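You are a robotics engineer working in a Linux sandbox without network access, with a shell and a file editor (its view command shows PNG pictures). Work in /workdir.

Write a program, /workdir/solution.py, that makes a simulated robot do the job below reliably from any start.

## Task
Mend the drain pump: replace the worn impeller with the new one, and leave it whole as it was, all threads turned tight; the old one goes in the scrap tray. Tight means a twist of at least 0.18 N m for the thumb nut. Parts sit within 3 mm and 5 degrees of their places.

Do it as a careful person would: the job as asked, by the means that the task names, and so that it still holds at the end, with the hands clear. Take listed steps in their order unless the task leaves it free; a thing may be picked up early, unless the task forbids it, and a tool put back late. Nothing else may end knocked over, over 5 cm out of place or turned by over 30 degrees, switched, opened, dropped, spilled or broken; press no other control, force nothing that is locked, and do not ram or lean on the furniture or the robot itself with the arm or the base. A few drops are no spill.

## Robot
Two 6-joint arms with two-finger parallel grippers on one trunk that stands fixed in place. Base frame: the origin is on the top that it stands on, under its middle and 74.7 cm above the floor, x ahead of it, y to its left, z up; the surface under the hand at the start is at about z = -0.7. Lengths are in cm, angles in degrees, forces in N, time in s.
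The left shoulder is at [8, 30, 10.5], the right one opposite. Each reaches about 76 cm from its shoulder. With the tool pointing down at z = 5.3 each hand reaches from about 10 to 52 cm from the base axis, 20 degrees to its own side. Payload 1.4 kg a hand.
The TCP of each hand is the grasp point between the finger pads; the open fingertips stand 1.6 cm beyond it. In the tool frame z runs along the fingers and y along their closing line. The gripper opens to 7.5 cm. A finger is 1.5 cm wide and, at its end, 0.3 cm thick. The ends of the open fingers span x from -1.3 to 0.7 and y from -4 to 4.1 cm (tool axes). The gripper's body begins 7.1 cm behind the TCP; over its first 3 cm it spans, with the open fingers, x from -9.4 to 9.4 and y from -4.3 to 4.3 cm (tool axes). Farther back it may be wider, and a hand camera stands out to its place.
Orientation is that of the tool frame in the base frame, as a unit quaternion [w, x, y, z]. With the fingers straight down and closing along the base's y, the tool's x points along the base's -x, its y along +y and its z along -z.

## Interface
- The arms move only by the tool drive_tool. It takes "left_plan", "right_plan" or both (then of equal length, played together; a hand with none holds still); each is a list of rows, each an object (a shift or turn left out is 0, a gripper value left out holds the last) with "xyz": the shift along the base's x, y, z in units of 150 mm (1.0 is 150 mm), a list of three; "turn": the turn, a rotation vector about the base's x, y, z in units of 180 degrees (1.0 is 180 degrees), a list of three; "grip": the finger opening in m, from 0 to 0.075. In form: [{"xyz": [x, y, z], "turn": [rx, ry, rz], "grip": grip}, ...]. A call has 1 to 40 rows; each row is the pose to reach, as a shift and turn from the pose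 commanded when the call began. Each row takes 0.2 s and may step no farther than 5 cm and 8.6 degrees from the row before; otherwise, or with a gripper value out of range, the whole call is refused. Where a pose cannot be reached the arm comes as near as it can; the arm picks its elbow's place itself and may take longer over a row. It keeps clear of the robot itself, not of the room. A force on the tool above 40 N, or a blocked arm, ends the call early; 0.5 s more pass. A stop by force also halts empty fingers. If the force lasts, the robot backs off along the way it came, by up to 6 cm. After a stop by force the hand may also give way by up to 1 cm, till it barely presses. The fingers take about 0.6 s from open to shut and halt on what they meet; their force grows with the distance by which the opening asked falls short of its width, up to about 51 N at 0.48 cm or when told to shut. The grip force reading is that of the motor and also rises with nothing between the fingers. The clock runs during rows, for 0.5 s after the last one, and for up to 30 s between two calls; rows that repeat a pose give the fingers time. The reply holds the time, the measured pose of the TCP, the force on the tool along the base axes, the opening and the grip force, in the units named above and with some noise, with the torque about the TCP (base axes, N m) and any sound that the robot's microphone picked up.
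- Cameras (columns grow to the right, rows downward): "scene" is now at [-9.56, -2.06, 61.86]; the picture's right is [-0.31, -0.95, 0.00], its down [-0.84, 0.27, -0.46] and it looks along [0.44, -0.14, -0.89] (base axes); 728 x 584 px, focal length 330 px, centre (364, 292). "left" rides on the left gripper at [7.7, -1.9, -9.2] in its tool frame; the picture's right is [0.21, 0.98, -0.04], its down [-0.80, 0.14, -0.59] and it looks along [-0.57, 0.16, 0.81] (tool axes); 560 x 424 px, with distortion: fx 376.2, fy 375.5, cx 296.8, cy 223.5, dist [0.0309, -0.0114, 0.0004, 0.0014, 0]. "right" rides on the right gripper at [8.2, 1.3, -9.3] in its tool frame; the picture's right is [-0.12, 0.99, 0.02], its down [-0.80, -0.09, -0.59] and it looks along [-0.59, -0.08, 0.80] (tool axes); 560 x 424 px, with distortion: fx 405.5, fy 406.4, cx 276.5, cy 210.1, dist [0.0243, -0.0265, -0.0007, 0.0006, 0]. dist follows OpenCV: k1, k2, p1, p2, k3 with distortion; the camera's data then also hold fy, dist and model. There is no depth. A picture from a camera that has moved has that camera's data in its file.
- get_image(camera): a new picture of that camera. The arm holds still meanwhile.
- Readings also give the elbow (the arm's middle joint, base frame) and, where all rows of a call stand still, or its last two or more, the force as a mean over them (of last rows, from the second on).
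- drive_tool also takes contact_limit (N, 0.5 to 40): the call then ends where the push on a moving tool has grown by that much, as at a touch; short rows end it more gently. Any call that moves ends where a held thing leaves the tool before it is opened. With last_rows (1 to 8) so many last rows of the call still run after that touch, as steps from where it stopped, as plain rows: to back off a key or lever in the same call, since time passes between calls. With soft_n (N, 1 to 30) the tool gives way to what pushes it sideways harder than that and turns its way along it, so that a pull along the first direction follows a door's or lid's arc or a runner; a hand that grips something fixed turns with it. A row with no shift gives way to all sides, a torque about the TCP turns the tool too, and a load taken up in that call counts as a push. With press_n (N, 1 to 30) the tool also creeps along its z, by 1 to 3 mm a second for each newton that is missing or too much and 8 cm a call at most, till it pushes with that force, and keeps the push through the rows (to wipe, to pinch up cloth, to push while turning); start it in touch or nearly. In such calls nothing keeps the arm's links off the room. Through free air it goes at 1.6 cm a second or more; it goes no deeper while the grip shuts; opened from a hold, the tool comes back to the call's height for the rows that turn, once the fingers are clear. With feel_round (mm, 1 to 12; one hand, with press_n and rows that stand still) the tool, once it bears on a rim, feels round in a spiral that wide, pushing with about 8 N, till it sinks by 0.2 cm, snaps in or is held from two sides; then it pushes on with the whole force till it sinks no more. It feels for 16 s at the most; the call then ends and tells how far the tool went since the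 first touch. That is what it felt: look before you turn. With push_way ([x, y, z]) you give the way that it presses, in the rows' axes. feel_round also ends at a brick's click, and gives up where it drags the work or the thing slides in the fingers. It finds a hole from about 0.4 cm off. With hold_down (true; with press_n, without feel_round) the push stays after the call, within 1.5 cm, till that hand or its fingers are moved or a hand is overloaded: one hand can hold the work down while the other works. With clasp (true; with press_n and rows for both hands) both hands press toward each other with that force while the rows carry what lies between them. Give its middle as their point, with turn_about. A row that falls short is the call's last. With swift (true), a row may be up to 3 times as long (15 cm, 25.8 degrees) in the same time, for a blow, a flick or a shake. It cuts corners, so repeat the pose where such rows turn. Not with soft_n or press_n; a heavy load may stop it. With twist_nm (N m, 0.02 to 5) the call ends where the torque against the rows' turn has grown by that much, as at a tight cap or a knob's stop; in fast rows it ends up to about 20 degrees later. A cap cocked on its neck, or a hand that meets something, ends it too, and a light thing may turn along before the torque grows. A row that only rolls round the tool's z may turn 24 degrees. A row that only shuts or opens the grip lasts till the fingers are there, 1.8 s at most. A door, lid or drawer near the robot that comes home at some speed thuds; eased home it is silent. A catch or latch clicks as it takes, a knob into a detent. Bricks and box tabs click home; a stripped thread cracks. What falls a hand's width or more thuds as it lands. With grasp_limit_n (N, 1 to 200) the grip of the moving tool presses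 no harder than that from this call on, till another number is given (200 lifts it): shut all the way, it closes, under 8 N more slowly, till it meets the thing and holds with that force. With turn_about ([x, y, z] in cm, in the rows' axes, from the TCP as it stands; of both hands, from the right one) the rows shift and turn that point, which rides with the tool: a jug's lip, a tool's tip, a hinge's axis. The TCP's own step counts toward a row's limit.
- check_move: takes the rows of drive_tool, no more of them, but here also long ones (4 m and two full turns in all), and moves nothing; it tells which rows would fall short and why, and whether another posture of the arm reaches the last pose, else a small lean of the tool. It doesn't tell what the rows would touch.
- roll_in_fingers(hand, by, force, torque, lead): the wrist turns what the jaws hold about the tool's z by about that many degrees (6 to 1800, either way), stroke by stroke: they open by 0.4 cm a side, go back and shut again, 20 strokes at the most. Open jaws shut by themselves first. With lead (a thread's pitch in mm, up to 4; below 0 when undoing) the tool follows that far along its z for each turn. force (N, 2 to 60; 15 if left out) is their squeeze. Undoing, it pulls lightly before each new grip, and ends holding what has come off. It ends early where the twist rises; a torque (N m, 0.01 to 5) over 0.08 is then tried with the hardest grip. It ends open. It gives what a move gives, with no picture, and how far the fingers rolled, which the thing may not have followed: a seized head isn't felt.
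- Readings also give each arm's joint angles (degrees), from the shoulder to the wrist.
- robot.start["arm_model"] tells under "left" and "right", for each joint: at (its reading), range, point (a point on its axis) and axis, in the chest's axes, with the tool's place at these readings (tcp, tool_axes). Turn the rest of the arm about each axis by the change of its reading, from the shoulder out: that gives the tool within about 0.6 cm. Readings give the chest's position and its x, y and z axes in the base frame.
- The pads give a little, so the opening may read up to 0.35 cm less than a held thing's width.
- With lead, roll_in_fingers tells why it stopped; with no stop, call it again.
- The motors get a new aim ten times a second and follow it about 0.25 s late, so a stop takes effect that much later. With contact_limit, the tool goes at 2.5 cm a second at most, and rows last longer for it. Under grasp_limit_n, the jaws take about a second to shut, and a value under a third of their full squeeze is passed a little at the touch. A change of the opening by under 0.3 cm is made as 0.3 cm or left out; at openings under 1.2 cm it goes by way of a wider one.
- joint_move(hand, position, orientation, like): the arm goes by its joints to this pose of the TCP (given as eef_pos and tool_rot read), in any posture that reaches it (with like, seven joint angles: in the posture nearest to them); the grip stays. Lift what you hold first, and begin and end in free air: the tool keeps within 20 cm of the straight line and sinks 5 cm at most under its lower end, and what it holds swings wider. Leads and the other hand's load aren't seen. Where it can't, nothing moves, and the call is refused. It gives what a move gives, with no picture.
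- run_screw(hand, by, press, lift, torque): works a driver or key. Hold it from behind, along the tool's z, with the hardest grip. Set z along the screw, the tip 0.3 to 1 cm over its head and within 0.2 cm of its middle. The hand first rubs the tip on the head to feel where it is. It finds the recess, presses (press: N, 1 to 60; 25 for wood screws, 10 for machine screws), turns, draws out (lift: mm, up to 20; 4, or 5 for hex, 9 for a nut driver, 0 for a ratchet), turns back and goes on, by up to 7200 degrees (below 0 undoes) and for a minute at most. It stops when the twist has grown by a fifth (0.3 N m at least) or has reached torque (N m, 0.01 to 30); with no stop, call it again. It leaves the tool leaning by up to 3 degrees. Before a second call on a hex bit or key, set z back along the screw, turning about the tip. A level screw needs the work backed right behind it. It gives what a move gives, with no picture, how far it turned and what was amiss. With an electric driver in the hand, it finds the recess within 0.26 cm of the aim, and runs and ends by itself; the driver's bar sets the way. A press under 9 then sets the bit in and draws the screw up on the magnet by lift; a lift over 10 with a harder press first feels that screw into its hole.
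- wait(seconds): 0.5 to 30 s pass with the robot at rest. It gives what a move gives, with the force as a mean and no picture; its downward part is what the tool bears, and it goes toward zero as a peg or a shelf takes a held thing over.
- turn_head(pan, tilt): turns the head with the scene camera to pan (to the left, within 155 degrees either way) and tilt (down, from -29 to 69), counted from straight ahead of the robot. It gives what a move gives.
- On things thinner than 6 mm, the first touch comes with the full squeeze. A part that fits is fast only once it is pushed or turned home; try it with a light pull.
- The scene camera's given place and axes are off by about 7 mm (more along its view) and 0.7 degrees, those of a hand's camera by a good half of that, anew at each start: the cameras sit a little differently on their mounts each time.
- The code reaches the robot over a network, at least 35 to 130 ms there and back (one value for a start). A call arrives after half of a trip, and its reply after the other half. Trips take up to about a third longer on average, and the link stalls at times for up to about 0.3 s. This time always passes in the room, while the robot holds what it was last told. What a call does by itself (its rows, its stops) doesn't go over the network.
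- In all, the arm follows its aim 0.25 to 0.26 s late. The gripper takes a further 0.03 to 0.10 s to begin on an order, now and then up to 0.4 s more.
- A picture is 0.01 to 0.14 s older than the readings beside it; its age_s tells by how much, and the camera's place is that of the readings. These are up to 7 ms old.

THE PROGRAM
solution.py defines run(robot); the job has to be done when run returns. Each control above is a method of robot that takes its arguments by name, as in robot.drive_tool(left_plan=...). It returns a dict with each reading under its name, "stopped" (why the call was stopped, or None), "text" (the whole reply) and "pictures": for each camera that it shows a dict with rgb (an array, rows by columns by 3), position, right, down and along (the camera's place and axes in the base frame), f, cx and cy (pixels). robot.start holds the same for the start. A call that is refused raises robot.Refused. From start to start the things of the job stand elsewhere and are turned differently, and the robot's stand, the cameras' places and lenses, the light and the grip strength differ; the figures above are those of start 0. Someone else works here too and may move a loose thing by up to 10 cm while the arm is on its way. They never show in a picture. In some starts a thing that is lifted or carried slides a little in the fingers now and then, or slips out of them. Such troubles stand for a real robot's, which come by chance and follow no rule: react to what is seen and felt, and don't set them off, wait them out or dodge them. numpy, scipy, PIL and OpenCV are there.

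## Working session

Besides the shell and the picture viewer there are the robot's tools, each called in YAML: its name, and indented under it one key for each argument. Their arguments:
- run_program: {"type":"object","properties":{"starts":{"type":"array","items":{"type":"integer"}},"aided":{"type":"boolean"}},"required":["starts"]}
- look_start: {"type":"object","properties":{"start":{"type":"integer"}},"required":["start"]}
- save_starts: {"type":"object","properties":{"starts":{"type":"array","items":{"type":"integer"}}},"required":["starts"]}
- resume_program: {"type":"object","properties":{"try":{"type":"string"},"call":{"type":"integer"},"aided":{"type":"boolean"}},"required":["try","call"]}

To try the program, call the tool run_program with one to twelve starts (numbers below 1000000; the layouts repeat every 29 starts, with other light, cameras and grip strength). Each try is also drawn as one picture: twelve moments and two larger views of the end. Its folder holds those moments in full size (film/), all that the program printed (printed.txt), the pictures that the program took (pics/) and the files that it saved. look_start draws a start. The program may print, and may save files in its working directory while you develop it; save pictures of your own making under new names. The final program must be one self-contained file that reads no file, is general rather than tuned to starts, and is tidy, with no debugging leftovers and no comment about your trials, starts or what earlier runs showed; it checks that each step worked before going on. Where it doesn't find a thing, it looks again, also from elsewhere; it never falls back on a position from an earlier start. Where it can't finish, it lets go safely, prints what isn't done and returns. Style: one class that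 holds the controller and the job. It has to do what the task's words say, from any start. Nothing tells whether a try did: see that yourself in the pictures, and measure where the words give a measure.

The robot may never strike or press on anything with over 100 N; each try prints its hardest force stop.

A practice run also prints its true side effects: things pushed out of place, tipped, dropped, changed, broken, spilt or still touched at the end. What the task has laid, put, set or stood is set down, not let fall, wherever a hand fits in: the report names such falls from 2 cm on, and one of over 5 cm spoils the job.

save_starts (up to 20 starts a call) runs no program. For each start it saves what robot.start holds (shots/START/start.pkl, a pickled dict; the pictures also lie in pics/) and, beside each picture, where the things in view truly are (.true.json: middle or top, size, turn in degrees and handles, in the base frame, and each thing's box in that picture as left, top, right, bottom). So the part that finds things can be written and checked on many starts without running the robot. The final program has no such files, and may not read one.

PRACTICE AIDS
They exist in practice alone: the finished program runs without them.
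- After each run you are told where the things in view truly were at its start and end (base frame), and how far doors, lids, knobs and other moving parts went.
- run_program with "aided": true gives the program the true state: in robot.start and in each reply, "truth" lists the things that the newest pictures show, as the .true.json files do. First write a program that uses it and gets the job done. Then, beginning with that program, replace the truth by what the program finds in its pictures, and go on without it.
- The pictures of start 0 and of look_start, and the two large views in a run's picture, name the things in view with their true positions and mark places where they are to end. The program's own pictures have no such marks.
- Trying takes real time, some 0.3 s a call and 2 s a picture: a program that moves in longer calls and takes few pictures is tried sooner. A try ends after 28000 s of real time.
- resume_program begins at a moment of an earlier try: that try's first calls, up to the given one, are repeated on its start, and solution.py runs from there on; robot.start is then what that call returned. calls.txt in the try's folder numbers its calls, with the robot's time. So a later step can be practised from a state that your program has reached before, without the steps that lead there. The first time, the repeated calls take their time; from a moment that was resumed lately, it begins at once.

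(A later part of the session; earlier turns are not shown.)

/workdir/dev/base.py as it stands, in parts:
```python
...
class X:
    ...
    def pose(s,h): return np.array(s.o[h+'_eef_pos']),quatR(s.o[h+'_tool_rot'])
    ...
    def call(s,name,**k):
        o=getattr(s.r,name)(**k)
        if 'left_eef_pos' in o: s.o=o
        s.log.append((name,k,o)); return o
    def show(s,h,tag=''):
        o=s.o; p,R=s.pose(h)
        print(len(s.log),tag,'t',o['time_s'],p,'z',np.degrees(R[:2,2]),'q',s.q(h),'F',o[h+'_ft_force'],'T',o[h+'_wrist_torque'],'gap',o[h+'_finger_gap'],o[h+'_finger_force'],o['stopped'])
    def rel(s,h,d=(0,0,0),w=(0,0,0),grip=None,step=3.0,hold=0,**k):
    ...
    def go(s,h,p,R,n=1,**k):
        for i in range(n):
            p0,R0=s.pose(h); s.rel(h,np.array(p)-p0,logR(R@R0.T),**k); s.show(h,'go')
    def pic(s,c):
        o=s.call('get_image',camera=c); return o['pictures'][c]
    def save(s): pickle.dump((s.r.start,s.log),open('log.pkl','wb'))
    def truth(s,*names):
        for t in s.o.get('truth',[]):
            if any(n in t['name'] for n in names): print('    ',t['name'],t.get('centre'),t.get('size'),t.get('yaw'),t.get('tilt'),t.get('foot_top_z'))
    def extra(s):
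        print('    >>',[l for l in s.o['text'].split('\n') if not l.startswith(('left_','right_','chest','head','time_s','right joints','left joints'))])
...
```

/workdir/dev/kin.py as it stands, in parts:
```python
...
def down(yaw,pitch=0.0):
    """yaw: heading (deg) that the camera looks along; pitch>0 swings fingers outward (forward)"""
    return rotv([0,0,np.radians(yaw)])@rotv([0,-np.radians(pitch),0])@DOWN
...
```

View /workdir/tmp/s.png

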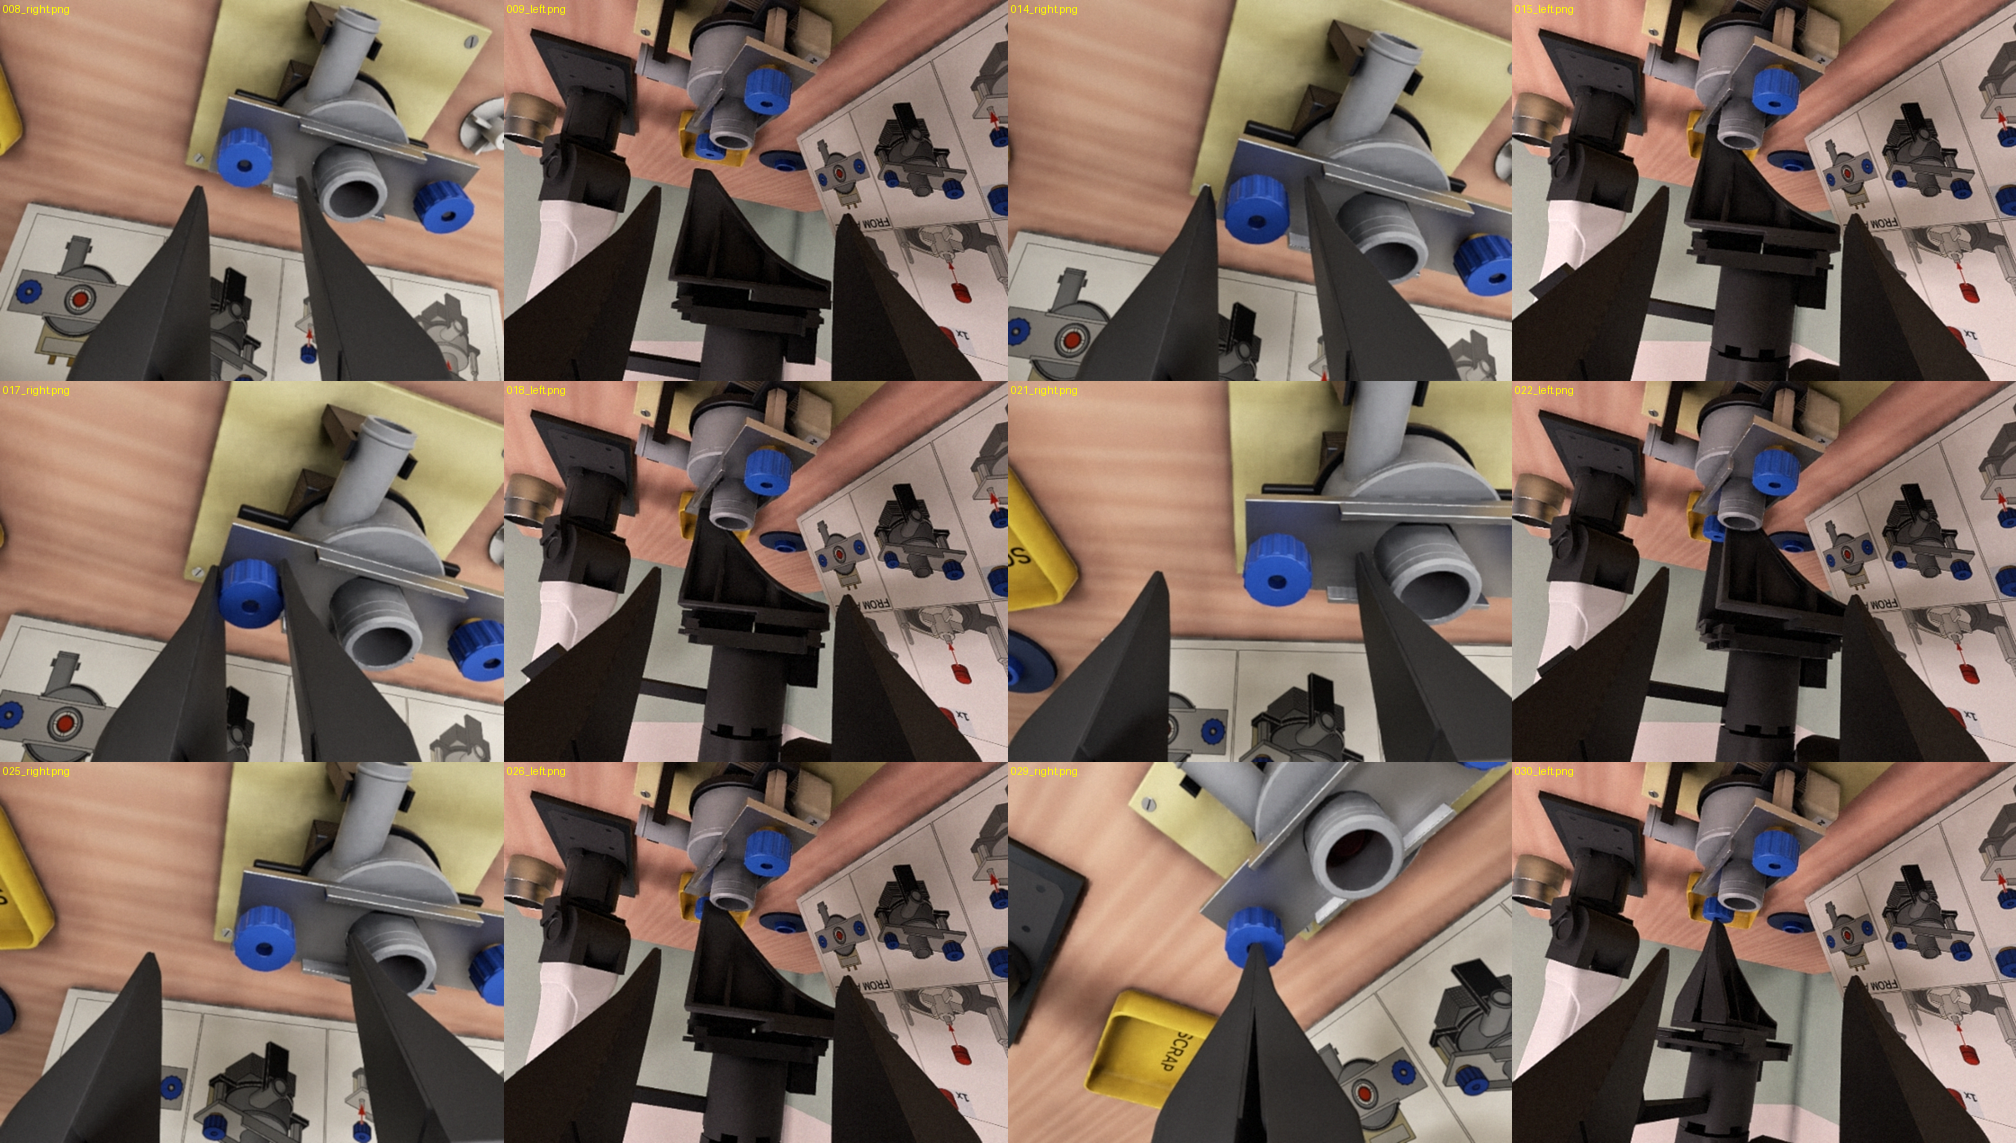

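```bash
cd /workdir; cat >> dev/base.py <<'E'
    def roll(s,h,deg,pre=None,step=22,dz=0,**k):
        n=int(np.ceil(abs(deg)/step)); rows=[]
        if pre is not None: rows.append({'grip':pre/100})
        rows+=[{'turn':[0,0,deg*i/n/180],'xyz':[0,0,dz*i/n/15]} for i in range(1,n+1)]
        return s.call('drive_tool',**{h+'_plan':rows},**k)
E
cat > dev/e3.py <<'E'
def run(robot):
    x=X(robot); h='right'
    try:
        x.go(h,[26,-22,16],down(20),1,grip=3.6)
        x.go(h,[18.3,-10.1,14],down(20),1)
        x.go(h,[18.3,-10.1,10.7],down(20),2)
        x.roll(h,-50,swift=True); x.show(h)
        for i in range(12):
            t=time.time()
            x.rel(h,grip=0,grasp_limit_n=30 if i==0 else 10); x.show(h,'grip')
            x.roll(h,180,dz=0.05,swift=True); x.show(h,'roll'); x.extra()
            x.rel(h,[0,0,.5]); x.show(h,'pull'); x.truth('nut')
            if i%4==3: x.pic(h)
            x.rel(h,[0,0,-.5])
            x.roll(h,-180,pre=3.6,swift=True); x.show(h,'back'); print(time.time()-t)
    finally: x.save()
E
cat dev/kin.py dev/base.py dev/e3.py > solution.py
```

```text
(no output)
```

run_program:
  starts: [0]
  aided: true

```text
start 0: the program ran to its end; ended at 107 s after 68 calls; force stops 0; side effects: none; picture: runs/005_start0/film.png
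truly, at the start (base frame, cm): new impeller middle [18.8, 7.9, 0.5], turned -106.0 degrees; pump housing middle [17.3, -5.0, 8.1], turned -97.0 degrees; clamp bar middle [18.8, -5.2, 8.8], turned -97.0 degrees; thumb nut middle [19.4, -0.1, 9.6], turned 3.0 degrees; thumb nut middle [18.3, -10.2, 9.6], turned -112.0 degrees; scrap top [21.8, -32.7, -0.3], turned -82.0 degrees; scrap tray middle [21.8, -32.7, 0.8], turned -82.0 degrees; dust filter middle [35.2, -37.6, 0.2], turned -97.0 degrees; leaflet middle [44.2, -4.7, 13.6], turned -94.0 degrees; trim sleeve middle [-3.0, -38.2, 2.2], turned -97.0 degrees
truly, at the end (base frame, cm): new impeller middle [18.8, 7.9, 0.5], turned -106.0 degrees; pump housing middle [17.3, -5.0, 8.1], turned -96.0 degrees; clamp bar middle [18.9, -5.2, 8.8], turned -96.0 degrees; shaft clip middle [18.8, -5.2, 8.3], turned -97.0 degrees; thumb nut middle [19.4, -0.1, 9.6], turned 3.0 degrees; thumb nut middle [18.3, -10.2, 10.1], turned -110.0 degrees; scrap top [21.8, -32.7, -0.3], turned -82.0 degrees; scrap tray middle [21.8, -32.7, 0.8], turned -82.0 degrees; leaflet middle [44.2, -4.7, 13.6], turned -94.0 degrees; dust filter middle [35.2, -37.6, 0.2], turned -97.0 degrees; trim sleeve middle [-3.0, -38.2, 2.2], turned -97.0 degrees
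70.0 0 [9.2, 11.0]
52 back t 82.1 [18.46 -9.98 10.94] z [ 0.13 -0.39] q [ 47.9  -6.3 114.1  72.5  90.4  77.5] F [-1.4, -0.8, -0.8] T [-0.05, 0.0, 0.04] gap 3.64 0.1 None
9.490115880966187
53 grip t 83.7 [ 18.37 -10.18  10.94] z [-0.29 -0.63] q [ 47.6  -6.4 114.2  72.9  90.3  77.5] F [-0.9, 0.2, 0.4] T [0.02, 0.01, 0.0] gap 2.35 10.4 None
54 roll t 86.1 [18.48 -9.72 11.13] z [0.25 1.36] q [ 68.7  -7.9 114.9  71.6  89.7 -80.7] F [-0.8, 1.1, 0.6] T [0.04, -0.04, -0.02] gap 2.35 9.7 None
    >> []
55 pull t 86.9 [18.44 -9.76 11.24] z [0.11 1.28] q [ 68.7  -7.9 114.8  71.9  89.6 -81. ] F [1.0, 2.2, 1.1] T [0.06, 0.02, 0.01] gap 2.35 9.6 None
     thumb nut [19.4, -0.1, 9.6] [2.4, 2.4, 1.9] 3.0 0 [8.7, 10.5]
     thumb nut [18.3, -10.3, 10.2] [2.4, 2.4, 1.9] -110.0 0 [9.3, 11.1]
57 back t 90.5 [18.46 -9.99 10.94] z [ 0.22 -0.53] q [ 48.   -6.2 114.   72.6  90.5  77.2] F [1.0, 1.7, 0.3] T [0.02, -0.03, 0.02] gap 3.64 0.0 None
8.84387493133545
58 grip t 92.1 [ 18.32 -10.15  10.96] z [-0.46 -0.83] q [ 47.7  -6.3 114.1  73.1  90.2  77.5] F [-0.2, 0.2, 0.6] T [-0.03, 0.01, -0.02] gap 2.35 9.9 None
59 roll t 94.5 [18.53 -9.8  11.18] z [0.33 1.22] q [ 68.6  -7.8 114.8  71.8  89.9 -80.7] F [0.0, 1.0, -0.5] T [0.01, -0.05, -0.01] gap 2.35 9.4 None
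    >> []
60 pull t 95.2 [18.47 -9.8  11.34] z [0.27 1.  ] q [ 68.7  -7.8 114.5  72.4  89.9 -81. ] F [0.2, 0.9, -0.5] T [-0.02, -0.06, 0.0] gap 2.35 9.7 None
     thumb nut [19.4, -0.1, 9.6] [2.4, 2.4, 1.9] 3.0 0 [8.7, 10.5]
     thumb nut [18.3, -10.3, 10.3] [2.4, 2.4, 1.9] 71.0 1 [9.4, 11.3]
62 back t 98.8 [ 18.56 -10.02  10.99] z [-0.03 -0.58] q [ 47.7  -6.  113.7  72.7  90.4  76.9] F [-0.1, -0.6, -0.6] T [0.01, -0.01, 0.02] gap 3.64 0.1 None
10.043762445449829
63 grip t 100.6 [ 18.39 -10.15  10.99] z [-0.4  -0.61] q [ 47.6  -6.3 114.   73.   90.2  77.5] F [0.1, -0.2, -0.4] T [0.05, -0.02, 0.0] gap 2.33 13.0 None
64 roll t 103.0 [18.53 -9.74 11.21] z [0.31 1.58] q [ 68.6  -8.1 114.9  71.6  89.8 -80.7] F [-0.6, 2.9, 1.9] T [0.05, -0.01, -0.03] gap 2.33 12.7 None
    >> []
65 pull t 103.8 [18.42 -9.77 11.31] z [0.28 1.47] q [ 68.8  -8.2 114.8  71.9  89.8 -80.9] F [-0.3, 0.3, -1.3] T [0.04, -0.03, -0.04] gap 2.33 13.3 None
     thumb nut [19.4, -0.1, 9.6] [2.4, 2.4, 1.9] 3.0 0 [8.7, 10.5]
     thumb nut [18.3, -10.3, 10.2] [2.4, 2.4, 1.9] -109.0 1 [9.3, 11.2]
68 back t 107.4 [ 18.47 -10.05  11.06] z [ 0.24 -0.42] q [ 47.8  -6.5 113.9  72.7  90.4  77.3] F [1.6, 1.6, 0.5] T [0.01, 0.02, 0.03] gap 3.64 0.1 None
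10.612616062164307
```

```bash
cd /workdir; grep -v "19.4, -0.1" runs/005_start0/printed.txt | grep -v ">> \[\]" | head -52
```

```text
1 go t 1.4 [ 25.93 -22.15  15.71] z [-0.32 -0.17] q [21.2 -2.3 99.7 83.1 89.9  1.1] F [0.4, -0.8, -1.0] T [-0.01, -0.02, 0.02] gap 3.6 0.1 None
2 go t 3.0 [ 18.17 -10.25  14.24] z [-0.58  0.01] q [ 52.3  -0.6 101.4  79.5  89.6  32.2] F [-0.4, -1.5, -0.3] T [-0.03, 0.07, -0.02] gap 3.6 0.0 None
3 go t 4.0 [18.41 -9.8  10.98] z [0.6  0.57] q [ 52.7  -0.5 108.4  71.3  90.1  33.1] F [-0.1, -0.9, 0.5] T [0.03, 0.0, 0.04] gap 3.6 0.0 None
4 go t 4.7 [ 18.37 -10.07  10.6 ] z [ 0.4  -0.28] q [ 52.7  -0.2 109.1  71.1  90.5  32.8] F [1.2, 2.0, 0.9] T [0.01, 0.05, -0.03] gap 3.6 0.1 None
5  t 5.9 [18.51 -9.99 10.47] z [-0.03 -0.58] q [ 47.7  -5.9 114.8  71.6  90.3  76.8] F [1.6, 3.1, 0.5] T [0.01, -0.06, 0.03] gap 3.6 0.1 None
6 grip t 7.3 [ 18.4  -10.17  10.42] z [-0.21 -0.78] q [ 47.7  -6.2 115.2  71.8  90.4  77.5] F [-0.3, -0.1, 0.6] T [-0.05, -0.03, -0.03] gap 2.31 26.1 None
7 roll t 9.7 [18.39 -9.66 10.68] z [-0.17  1.12] q [ 68.8  -7.4 115.6  70.8  89.5 -80.6] F [-0.7, 1.0, -0.3] T [0.28, -0.14, -0.03] gap 2.31 30.1 None
8 pull t 10.5 [18.4  -9.74 10.71] z [-0.06  1.08] q [ 68.7  -7.6 115.7  71.   89.5 -81.3] F [0.5, 2.4, -1.8] T [-0.2, 0.01, -0.06] gap 2.3 30.5 None
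     thumb nut [18.3, -10.2, 9.7] [2.4, 2.4, 1.9] 69.0 0 [8.8, 10.6]
10 back t 14.1 [ 18.46 -10.03  10.53] z [ 0.25 -0.42] q [ 47.9  -6.3 115.   71.5  90.5  77.2] F [2.0, 1.9, 0.8] T [0.02, 0.0, 0.04] gap 3.6 0.1 None
10.692083597183228
11 grip t 15.9 [ 18.38 -10.17  10.52] z [-0.29 -0.63] q [ 47.6  -6.3 115.1  71.9  90.3  77.5] F [-0.6, 0.0, 0.6] T [-0.01, -0.07, -0.03] gap 2.33 13.6 None
12 roll t 18.2 [18.44 -9.67 10.76] z [-0.38  1.65] q [ 68.5  -7.8 115.7  70.8  89.1 -81.1] F [-1.0, 2.4, 2.0] T [0.14, -0.15, -0.02] gap 2.33 13.2 None
13 pull t 19.0 [18.32 -9.75 10.75] z [-0.48  1.32] q [ 68.7  -7.8 115.6  71.1  89.1 -81.1] F [0.2, 0.5, -1.8] T [0.05, -0.01, -0.03] gap 2.33 12.8 None
     thumb nut [18.3, -10.2, 9.7] [2.4, 2.4, 1.9] -110.0 0 [8.8, 10.7]
15 back t 22.4 [18.53 -9.99 10.54] z [-0.04 -0.58] q [ 47.6  -5.9 114.6  71.8  90.3  77.2] F [1.3, 1.5, 1.1] T [0.0, -0.01, 0.0] gap 3.64 0.1 None
10.73788857460022
16 grip t 24.2 [ 18.37 -10.16  10.55] z [-0.32 -0.75] q [ 47.6  -6.2 114.9  72.1  90.3  77.4] F [0.9, 0.4, 1.3] T [-0.02, -0.03, -0.04] gap 2.35 13.1 None
17 roll t 26.6 [18.46 -9.66 10.78] z [0.12 1.75] q [ 68.7  -8.1 115.9  70.4  89.5 -80.8] F [-0.2, 2.6, 3.4] T [-0.15, 0.03, -0.05] gap 2.35 13.2 None
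18 pull t 27.4 [18.4  -9.75 10.8 ] z [0.06 1.53] q [ 68.8  -8.1 115.9  70.8  89.5 -81.1] F [0.6, 1.0, -1.1] T [0.05, -0.05, -0.04] gap 2.33 13.4 None
     thumb nut [18.3, -10.2, 9.8] [2.4, 2.4, 1.9] 70.0 0 [8.9, 10.7]
20 back t 30.8 [18.45 -9.99 10.6 ] z [ 0.13 -0.39] q [ 47.9  -6.3 114.8  71.7  90.4  77.4] F [2.1, 1.3, 1.3] T [0.02, 0.0, 0.03] gap 3.64 0.0 None
10.72494387626648
21 grip t 32.4 [ 18.35 -10.18  10.62] z [-0.18 -0.66] q [ 47.7  -6.4 114.9  72.1  90.3  77.5] F [0.0, -0.9, -0.1] T [0.02, 0.0, -0.01] gap 2.35 9.9 None
22 roll t 34.8 [18.4  -9.67 10.83] z [0.22 1.25] q [ 68.8  -7.7 115.5  71.   89.7 -80.6] F [0.3, 0.9, 2.1] T [0.09, -0.1, -0.05] gap 2.35 10.1 None
23 pull t 35.5 [18.38 -9.71 10.85] z [0.08 1.17] q [ 68.9  -7.7 115.4  71.1  89.7 -80.7] F [1.1, 3.2, -1.3] T [0.05, -0.01, -0.05] gap 2.35 10.7 None
     thumb nut [18.3, -10.2, 9.8] [2.4, 2.4, 1.9] -110.0 0 [8.9, 10.8]
26 back t 39.2 [ 18.49 -10.03  10.6 ] z [ 0.19 -0.64] q [ 47.9  -6.1 114.6  71.9  90.6  77.2] F [1.8, 2.5, 0.4] T [0.06, -0.03, 0.03] gap 3.64 0.1 None
10.036627054214478
27 grip t 41.0 [ 18.35 -10.16  10.61] z [-0.32 -0.75] q [ 47.7  -6.3 114.8  72.2  90.3  77.4] F [-0.8, -1.0, -0.1] T [0.04, -0.07, 0.0] gap 2.33 13.3 None
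28 roll t 43.4 [18.38 -9.65 10.85] z [0.06 1.53] q [ 68.9  -7.8 115.5  71.   89.5 -80.9] F [0.3, 2.0, 2.2] T [0.04, 0.0, -0.07] gap 2.33 12.8 None
29 pull t 44.2 [18.36 -9.74 10.86] z [-0.03  1.2 ] q [ 68.8  -7.8 115.5  71.2  89.6 -81. ] F [-0.5, -0.3, -2.8] T [-0.02, -0.02, -0.03] gap 2.33 12.6 None
     thumb nut [18.3, -10.2, 9.9] [2.4, 2.4, 1.9] 70.0 0 [9.0, 10.8]
31 back t 47.8 [ 18.51 -10.03  10.69] z [ 0.22 -0.53] q [ 47.9  -6.2 114.5  72.   90.6  77.3] F [0.9, 2.4, 1.5] T [0.02, 0.01, 0.05] gap 3.64 0.0 None
9.211902379989624
32 grip t 49.5 [ 18.36 -10.18  10.68] z [-0.18 -0.66] q [ 47.7  -6.3 114.7  72.3  90.3  77.5] F [0.5, -0.3, 0.5] T [0.02, 0.0, -0.04] gap 2.33 13.2 None
33 roll t 51.9 [18.42 -9.65 10.91] z [0.14 1.39] q [ 68.8  -7.8 115.4  71.   89.6 -80.8] F [2.5, 3.1, 2.0] T [-0.2, 0.14, -0.05] gap 2.33 13.1 None
34 pull t 52.7 [18.41 -9.78 10.93] z [0.11 1.28] q [ 68.7  -7.9 115.5  71.3  89.6 -81.3] F [1.1, 2.0, -1.8] T [-0.09, 0.01, -0.02] gap 2.33 13.0 None
     thumb nut [18.3, -10.2, 9.9] [2.4, 2.4, 1.9] -109.0 0 [9.0, 10.9]
36 back t 56.3 [ 18.47 -10.04  10.71] z [-0.04 -0.58] q [ 47.8  -6.1 114.4  72.1  90.4  77.3] F [1.2, 2.5, 0.2] T [-0.03, -0.01, 0.03] gap 3.64 0.0 None
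9.65116572380066
37 grip t 58.1 [ 18.33 -10.16  10.7 ] z [-0.29 -0.64] q [ 47.7  -6.4 114.6  72.4  90.3  77.6] F [0.0, -0.2, 0.6] T [0.09, -0.05, -0.02] gap 2.33 13.5 None
38 roll t 60.5 [18.43 -9.69 10.95] z [0.08 1.17] q [ 68.8  -7.6 115.1  71.3  89.6 -80.6] F [-0.8, -0.3, 0.5] T [0.11, -0.08, -0.04] gap 2.35 13.5 None
39 pull t 61.3 [18.42 -9.79 10.97] z [0.08 1.17] q [ 68.8  -7.9 115.3  71.4  89.7 -80.8] F [-1.1, 0.8, -3.5] T [-0.05, -0.01, -0.06] gap 2.33 13.1 None
     thumb nut [18.3, -10.2, 10.0] [2.4, 2.4, 1.9] 70.0 0 [9.1, 10.9]
41 back t 64.9 [ 18.57 -10.02  10.8 ] z [ 0.22 -0.53] q [ 47.7  -6.1 114.1  72.2  90.5  76.9] F [0.8, 1.0, 0.3] T [-0.01, 0.01, 0.01] gap 3.64 0.0 None
9.312963247299194
42 grip t 66.7 [ 18.4  -10.17  10.77] z [-0.35 -0.86] q [ 47.6  -6.2 114.4  72.6  90.3  77.5] F [-0.2, -0.3, 0.7] T [0.02, -0.04, -0.04] gap 2.35 13.1 None
43 roll t 69.2 [18.47 -9.69 11.  ] z [0.09 1.64] q [ 68.5  -8.1 115.4  71.1  89.4 -81.1] F [-0.4, 4.7, 2.8] T [-0.24, 0.08, -0.02] gap 2.35 13.0 None
44 pull t 70.0 [18.35 -9.74 11.  ] z [-0.03  1.67] q [ 68.7  -8.2 115.5  71.3  89.4 -81.4] F [-0.1, -1.7, -3.6] T [0.04, 0.03, -0.06] gap 2.33 13.4 None
     thumb nut [18.3, -10.2, 10.0] [2.4, 2.4, 1.9] -110.0 0 [9.1, 11.0]
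47 back t 73.7 [ 18.44 -10.05  10.85] z [-0.04 -0.58] q [ 47.8  -6.3 114.2  72.5  90.4  77.3] F [0.7, 2.5, 1.4] T [0.02, -0.02, 0.04] gap 3.64 0.0 None
```

```bash
cd /workdir; cat > dev/e4.py <<'E'
def run(robot):
    x=X(robot); h='right'
    def putdown(p,yaw,z,g):
        x.go(h,[p[0],p[1],x.pose(h)[0][2]],down(yaw),1)
        x.go(h,[p[0],p[1],z+1.2],down(yaw),1); x.pic(h)
        x.rel(h,[0,0,-1.8],step=.3,contact_limit=4); x.show(h,'touch'); x.extra()
        x.rel(h,grip=g); x.pic(h)
        x.rel(h,[0,0,4]); x.pic(h)
        x.go(h,[p[0],p[1],15],down(yaw),1)
    def views(z):
        for yaw,dx,dy in ((-40,0,0),(0,-2,0),(50,-2,-2),(90,0,-3),(130,1,-2)):
            x.go(h,[18.8+dx,-5.2+dy,z],down(yaw),1,grip=7.5); x.pic(h)
    try:
        x.go(h,[26,-22,16],down(20),1,grip=3.6)
        for c,spot in (([18.3,-10.1],[27,-15]),([19.4,0],[27,-19])):
            x.go(h,c+[14],down(50),1); x.pic(h)
            x.go(h,c+[10.7],down(50),2); x.pic(h)
            x.roll(h,-85,swift=True); x.show(h)
            for i in range(11):
                x.rel(h,grip=0,grasp_limit_n=30 if i==0 else 15)
                x.roll(h,190,dz=0.05,swift=True,step=24); x.show(h,'roll')
                if i<10: x.roll(h,-190,pre=3.4,swift=True,step=24)
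            x.roll(h,-90,swift=True); x.pic(h)
            x.rel(h,[0,0,1.8],step=.5); x.show(h,'pull'); x.truth('nut'); x.pic(h)
            x.rel(h,[0,0,1.5],step=.5); x.show(h,'pull'); x.truth('nut'); x.pic(h)
            putdown(spot,40,1.3,3.6); x.truth('nut')
        views(15)
        x.go(h,[18.8,-5.2,14],down(83),1,grip=5.6); x.pic(h)
        x.go(h,[18.8,-5.2,10.1],down(83),2); x.pic(h)
        x.rel(h,grip=0,grasp_limit_n=30); x.show(h,'bar'); x.pic(h)
        for i in range(3):
            x.rel(h,[0,0,1.5],step=.5); x.show(h,'pull'); x.truth('bar'); x.pic(h)
        putdown([18,-20.5],83,1.3,5.6); x.truth('bar')
        views(15)
        x.go(h,[18.8,-5.2,14],down(40),1,grip=4); x.pic(h)
        x.go(h,[18.8,-5.2,10.3],down(40),2); x.pic(h)
        x.rel(h,grip=0,grasp_limit_n=40); x.show(h,'housing'); x.pic(h)
        for i in range(4):
            x.rel(h,[0,0,1.5],step=.5); x.show(h,'pull'); x.extra(); x.truth('hous'); x.pic(h)
        putdown([9,-15],40,4.6,4); x.truth('hous')
        views(14); x.truth('clip','imp'); x.pic('scene')
    finally: x.save()
E
cat dev/kin.py dev/base.py dev/e4.py > solution.py; (for i in $(seq 12); do sleep 20; top -bn1 | head -12 | tail -6; done > tmp/top.txt 2>&1 &) 
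```

```text
(no output)
```

run_program:
  starts: [0]
  aided: true

```text
start 0: the program ran to its end; ended at 243 s after 184 calls; force stops 1, the hardest at 46 N; side effects: none; picture: runs/006_start0/film.png
truly, at the start (base frame, cm): new impeller middle [18.8, 7.9, 0.5], turned -106.0 degrees; pump housing middle [17.3, -5.0, 8.1], turned -97.0 degrees; clamp bar middle [18.8, -5.2, 8.8], turned -97.0 degrees; thumb nut middle [19.4, -0.1, 9.6], turned 3.0 degrees; thumb nut middle [18.3, -10.2, 9.6], turned -112.0 degrees; scrap top [21.8, -32.7, -0.3], turned -82.0 degrees; scrap tray middle [21.8, -32.7, 0.8], turned -82.0 degrees; dust filter middle [35.2, -37.6, 0.2], turned -97.0 degrees; leaflet middle [44.2, -4.7, 13.6], turned -94.0 degrees; trim sleeve middle [-3.0, -38.2, 2.2], turned -97.0 degrees
truly, at the end (base frame, cm): new impeller middle [18.8, 7.9, 0.5], turned -106.0 degrees; pump housing middle [17.3, -4.9, 8.1], turned -96.0 degrees; clamp bar middle [18.8, -5.1, 8.8], turned -97.0 degrees; thumb nut middle [19.4, -0.1, 10.1], turned -167.0 degrees; thumb nut middle [18.3, -10.2, 10.1], turned -138.0 degrees; scrap top [21.8, -32.7, -0.3], turned -82.0 degrees; leaflet middle [44.2, -4.8, 13.6], turned -94.0 degrees; scrap tray middle [21.8, -32.7, 0.8], turned -82.0 degrees; dust filter middle [35.2, -37.6, 0.2], turned -97.0 degrees; trim sleeve middle [-3.0, -38.2, 2.2], turned -97.0 degrees
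77.5 89.5 19.6] F [-2.8, -3.5, -13.5] T [0.31, 0.06, 0.03] gap 2.79 37.2 None
    >> []
     pump housing [17.3, -5.0, 8.6] [6.7, 9.8, 6.1] -97.0 0 [5.5, 11.6]
163 pull t 224.7 [18.76 -5.32 11.98] z [-2.76 -3.8 ] q [59.3 14.5 90.3 79.9 89.5 19.6] F [-3.7, -5.3, -23.5] T [0.25, 0.19, 0.0] gap 2.77 36.6 None
    >> []
     pump housing [17.4, -5.0, 8.6] [6.7, 9.8, 6.1] -97.0 0 [5.6, 11.6]
165 go t 226.4 [17.91 -5.79 12.52] z [13.46 10.31] q [ 64.6  -6.1 109.7  61.1  97.8  25.3] F [0.0, 0.5, -1.4] T [-0.03, -0.03, 0.03] gap 2.75 36.4 stopped in row 5 (right hand): the force on the tool passed its limit at 46 N (the readings are from after the stop); the commanded pose is now the measured one
166 go t 228.6 [16.73 -6.54 11.4 ] z [20.19 20.98] q [ 68.1 -21.3 126.6  46.  100.9  26.7] F [-0.3, -4.6, 9.4] T [0.07, -0.09, -0.03] gap 0.42 7.3 stopped in row 5 (right hand): the held thing left the tool; the commanded pose is now the measured one
168 touch t 229.4 [16.9  -6.63 11.51] z [20.6  20.65] q [ 68.  -21.3 126.4  46.3 101.4  27. ] F [0.3, -0.2, 1.6] T [-0.02, -0.08, -0.06] gap 0.0 29.0 stopped in row 1 (right hand): the force on the tool changed by as much as was asked; the commanded pose now lies on the row's line, as far along as the tool got
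    >> ['stops so far: 1, the hardest at 46 N', "stopped in row 1 (right hand): the force on the tool changed by as much as was asked; the commanded pose now lies on the row's line, as far along as the tool got"]
173 go t 232.9 [  9.28 -14.9   15.37] z [0.46 0.41] q [ 69.9 -17.7 112.8  84.4  90.3  29.7] F [1.4, 0.6, 1.7] T [0.01, -0.03, 0.02] gap 4.0 0.1 None
     pump housing [17.3, -4.9, 8.1] [6.7, 9.8, 6.1] -96.0 0 [5.0, 11.1]
174 go t 235.7 [18.33 -5.47 13.75] z [-0.54  0.19] q [ 53.8  -0.7 102.5  78.3  89.5  93.5] F [-0.8, -0.9, -0.6] T [-0.02, 0.04, 0.02] gap 7.5 0.1 None
176 go t 237.4 [17.12 -5.16 13.99] z [-0.23  0.35] q [57.7  4.3 96.7 78.8 89.6 58.6] F [0.6, 1.2, 0.9] T [-0.03, 0.02, -0.01] gap 7.5 0.0 None
178 go t 239.5 [16.83 -7.12 13.99] z [-0.06 -0.15] q [62.6  5.4 95.6 79.2 90.1 12.5] F [1.1, 1.5, 0.9] T [0.01, 0.02, -0.03] gap 7.5 0.1 None
180 go t 241.1 [18.83 -8.14 13.97] z [ 0.08 -0.08] q [ 64.    4.5  96.7  78.9  90.1 -26. ] F [-0.1, 0.1, -0.5] T [-0.01, 0.0, -0.04] gap 7.5 0.2 None
182 go t 242.8 [19.85 -7.15 14.09] z [-0.06  0.15] q [ 67.1   2.6  98.3  78.9  89.8 -62.6] F [1.3, 3.0, 0.8] T [0.0, 0.01, -0.04] gap 7.5 0.0 None
     new impeller [18.8, 7.9, 0.5] [4.3, 4.3, 2.3] -106.0 0 [-0.7, 1.7]
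```

```bash
cd /workdir; head -12 tmp/top.txt; grep -v " go t" runs/006_start0/printed.txt | grep -v ">> \[\]" | grep -v " roll t" | cut -c1-230
```

```text
  PID USER      PR  NI    VIRT    RES    SHR S  %CPU  %MEM     TIME+ COMMAND
    1 root      10 -10   65816  13516  10036 S   0.0   0.3   0:04.85 process_a+
    2 root      20   0       0      0      0 S   0.0   0.0   0:00.00 kthreadd
    3 root      20   0       0      0      0 S   0.0   0.0   0:00.00 pool_work+
    4 root       0 -20       0      0      0 I   0.0   0.0   0:00.00 kworker/R+
    5 root       0 -20       0      0      0 I   0.0   0.0   0:00.00 kworker/R+
  PID USER      PR  NI    VIRT    RES    SHR S  %CPU  %MEM     TIME+ COMMAND
    1 root      10 -10   65820  13520  10036 S   0.0   0.3   0:04.90 process_a+
    2 root      20   0       0      0      0 S   0.0   0.0   0:00.00 kthreadd
    3 root      20   0       0      0      0 S   0.0   0.0   0:00.00 pool_work+
    4 root       0 -20       0      0      0 I   0.0   0.0   0:00.00 kworker/R+
    5 root       0 -20       0      0      0 I   0.0   0.0   0:00.00 kworker/R+
7  t 6.3 [18.45 -9.91 10.52] z [-0.29 -0.15] q [ 47.5  -6.8 115.5  71.6  89.9  81.7] F [2.0, 2.2, 0.6] T [0.01, 0.01, 0.07] gap 3.6 0.0 None
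42 pull t 77.1 [ 18.43 -10.26  11.07] z [ 0.06 -2.  ] q [ 59.6   2.8 105.3  73.6  91.1  -5.8] F [-1.4, -3.4, -14.7] T [0.07, 0.09, -0.01] gap 2.35 14.3 None
     thumb nut [19.4, -0.1, 9.6] [2.4, 2.4, 1.9] 3.0 0 [8.7, 10.5]
     thumb nut [18.3, -10.2, 10.1] [2.4, 2.4, 1.9] -133.0 0 [9.2, 11.0]
44 pull t 78.4 [ 18.45 -10.05  12.73] z [-0.36 -2.41] q [ 59.7   3.4 101.   77.8  91.   -5.6] F [-0.2, -3.0, -11.3] T [0.03, -0.02, 0.02] gap 2.33 14.1 None
     thumb nut [19.4, -0.1, 9.6] [2.4, 2.4, 1.9] 3.0 0 [8.7, 10.5]
     thumb nut [18.3, -10.2, 10.1] [2.4, 2.4, 1.9] -132.0 0 [9.2, 11.0]
49 touch t 83.5 [ 27.11 -14.97   0.97] z [0.32 0.12] q [ 36.2  12.2 118.1  49.4  90.2  -3.9] F [0.0, 0.3, 0.2] T [0.02, -0.01, 0.01] gap 0.0 0.0 None
     thumb nut [19.4, -0.1, 9.6] [2.4, 2.4, 1.9] 3.0 0 [8.7, 10.5]
     thumb nut [18.3, -10.2, 10.1] [2.4, 2.4, 1.9] -132.0 0 [9.2, 11.0]
60  t 92.2 [19.49  0.18 10.52] z [-0.55  0.17] q [58.  11.9 96.  72.2 89.5 92.4] F [-1.6, -0.5, -0.6] T [0.01, 0.0, 0.03] gap 3.6 0.1 None
95 pull t 163.5 [19.57  0.06 11.51] z [-0.35 -2.  ] q [65.9 24.6 77.2 80.2 90.5  0.5] F [-1.9, -2.9, -6.2] T [0.03, -0.02, 0.02] gap 2.4 9.2 None
     thumb nut [19.4, -0.1, 10.1] [2.4, 2.4, 1.9] -172.0 0 [9.2, 11.0]
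     thumb nut [18.3, -10.2, 10.1] [2.4, 2.4, 1.9] -132.0 0 [9.2, 11.0]
97 pull t 164.8 [19.62  0.12 11.87] z [-1.04 -3.26] q [65.8 26.2 74.3 82.8 90.4  0.5] F [-2.8, -6.4, -15.6] T [0.02, -0.02, -0.02] gap 2.4 15.5 None
     thumb nut [19.4, -0.1, 10.1] [2.4, 2.4, 1.9] -171.0 0 [9.2, 11.1]
     thumb nut [18.3, -10.2, 10.1] [2.4, 2.4, 1.9] -132.0 0 [9.2, 11.0]
102 touch t 170.4 [ 27.06 -18.88   0.97] z [0.18 0.19] q [ 29.7   7.9 123.3  48.5  89.9 -10.5] F [1.4, 0.7, 0.4] T [0.02, 0.07, -0.02] gap 0.0 39.2 stopped in row 6 (right hand): the force on the tool changed by as much as was ask
    >> ["stopped in row 6 (right hand): the force on the tool changed by as much as was asked; the commanded pose now lies on the row's line, as far along as the tool got"]
     thumb nut [19.4, -0.1, 10.1] [2.4, 2.4, 1.9] -168.0 0 [9.2, 11.0]
     thumb nut [18.3, -10.2, 10.1] [2.4, 2.4, 1.9] -132.0 0 [9.2, 11.0]
123 bar t 189.8 [19.02 -5.19 10.01] z [ 0.72 -0.12] q [ 65.5  10.8  98.3  70.6  90.7 -17.9] F [-0.4, -0.3, 0.0] T [0.01, -0.06, 0.14] gap 4.11 26.8 None
125 pull t 191.3 [19.04 -5.26 10.63] z [ 0.18 -1.07] q [ 65.4  11.6  96.2  73.   90.6 -18.1] F [-1.3, -2.3, -6.9] T [0.06, -0.06, 0.13] gap 4.1 26.3 None
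     clamp bar [18.8, -5.3, 9.3] [12.9, 4.1, 1.3] -98.0 0 [8.7, 10.0]
127 pull t 192.6 [19.09 -5.28 10.71] z [-0.44 -2.09] q [ 65.3  12.7  94.9  74.4  90.5 -18.5] F [-1.1, -5.2, -17.6] T [-0.04, -0.09, 0.13] gap 4.1 26.0 None
     clamp bar [18.8, -5.3, 9.3] [12.9, 4.1, 1.3] -98.0 0 [8.7, 10.0]
129 pull t 193.8 [19.05 -5.19 10.81] z [-1.33 -3.82] q [ 65.4  14.6  92.8  76.7  90.4 -18.8] F [-0.8, -5.8, -24.1] T [-0.13, -0.16, 0.35] gap 4.1 30.1 None
     clamp bar [18.8, -5.3, 9.3] [12.9, 4.1, 1.3] -98.0 0 [8.7, 10.0]
134 touch t 198.4 [ 18.13 -18.11   5.47] z [0.36 7.59] q [ 48.4 -19.  135.5  57.6  85.2 -36. ] F [-0.3, -1.0, 1.8] T [0.18, 0.06, 0.02] gap 0.0 9.5 stopped in row 3 (right hand): the force on the tool changed by as much as was ask
    >> ["stopped in row 3 (right hand): the force on the tool changed by as much as was asked; the commanded pose now lies on the row's line, as far along as the tool got"]
     clamp bar [18.9, -5.3, 8.8] [12.9, 4.1, 1.3] -96.0 0 [8.1, 9.4]
155 housing t 219.6 [18.61 -5.2  11.08] z [-0.05  1.81] q [59.4  8.9 98.  71.6 89.  19.6] F [1.7, 0.0, 11.2] T [0.09, 0.17, -0.02] gap 2.81 38.0 None
157 pull t 220.8 [18.66 -5.28 11.17] z [-0.21  1.26] q [59.3  9.3 97.5 72.3 89.1 19.6] F [-1.4, -4.0, 1.6] T [0.17, 0.0, 0.01] gap 2.81 37.8 None
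     pump housing [17.3, -5.0, 8.1] [6.7, 9.8, 6.1] -96.0 0 [5.0, 11.1]
159 pull t 222.1 [18.67 -5.34 11.67] z [-1.15 -0.54] q [59.4 11.  94.6 75.4 89.3 19.7] F [-1.8, -2.0, -5.6] T [0.18, 0.02, 0.0] gap 2.79 38.1 None
     pump housing [17.3, -5.0, 8.5] [6.7, 9.8, 6.1] -97.0 1 [5.4, 11.6]
161 pull t 223.4 [18.73 -5.34 11.88] z [-1.84 -2.  ] q [59.3 12.5 92.6 77.5 89.5 19.6] F [-2.8, -3.5, -13.5] T [0.31, 0.06, 0.03] gap 2.79 37.2 None
     pump housing [17.3, -5.0, 8.6] [6.7, 9.8, 6.1] -97.0 0 [5.5, 11.6]
163 pull t 224.7 [18.76 -5.32 11.98] z [-2.76 -3.8 ] q [59.3 14.5 90.3 79.9 89.5 19.6] F [-3.7, -5.3, -23.5] T [0.25, 0.19, 0.0] gap 2.77 36.6 None
     pump housing [17.4, -5.0, 8.6] [6.7, 9.8, 6.1] -97.0 0 [5.6, 11.6]
168 touch t 229.4 [16.9  -6.63 11.51] z [20.6  20.65] q [ 68.  -21.3 126.4  46.3 101.4  27. ] F [0.3, -0.2, 1.6] T [-0.02, -0.08, -0.06] gap 0.0 29.0 stopped in row 1 (right hand): the force on the tool changed by as much as was a
    >> ['stops so far: 1, the hardest at 46 N', "stopped in row 1 (right hand): the force on the tool changed by as much as was asked; the commanded pose now lies on the row's line, as far along as the tool got"]
     pump housing [17.3, -4.9, 8.1] [6.7, 9.8, 6.1] -96.0 0 [5.0, 11.1]
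     new impeller [18.8, 7.9, 0.5] [4.3, 4.3, 2.3] -106.0 0 [-0.7, 1.7]
```

```bash
cd /workdir; sed -i 's/            x.roll(h,-90,swift=True); x.pic(h)/            x.pic(h)/; s/x.roll(h,190,dz=0.05,swift=True,step=24)/x.roll(h,190 if i<10 else 100,dz=0.05,swift=True,step=24)/' dev/e4.py
cat dev/kin.py dev/base.py dev/e4.py > solution.py
```

```text
(no output)
```

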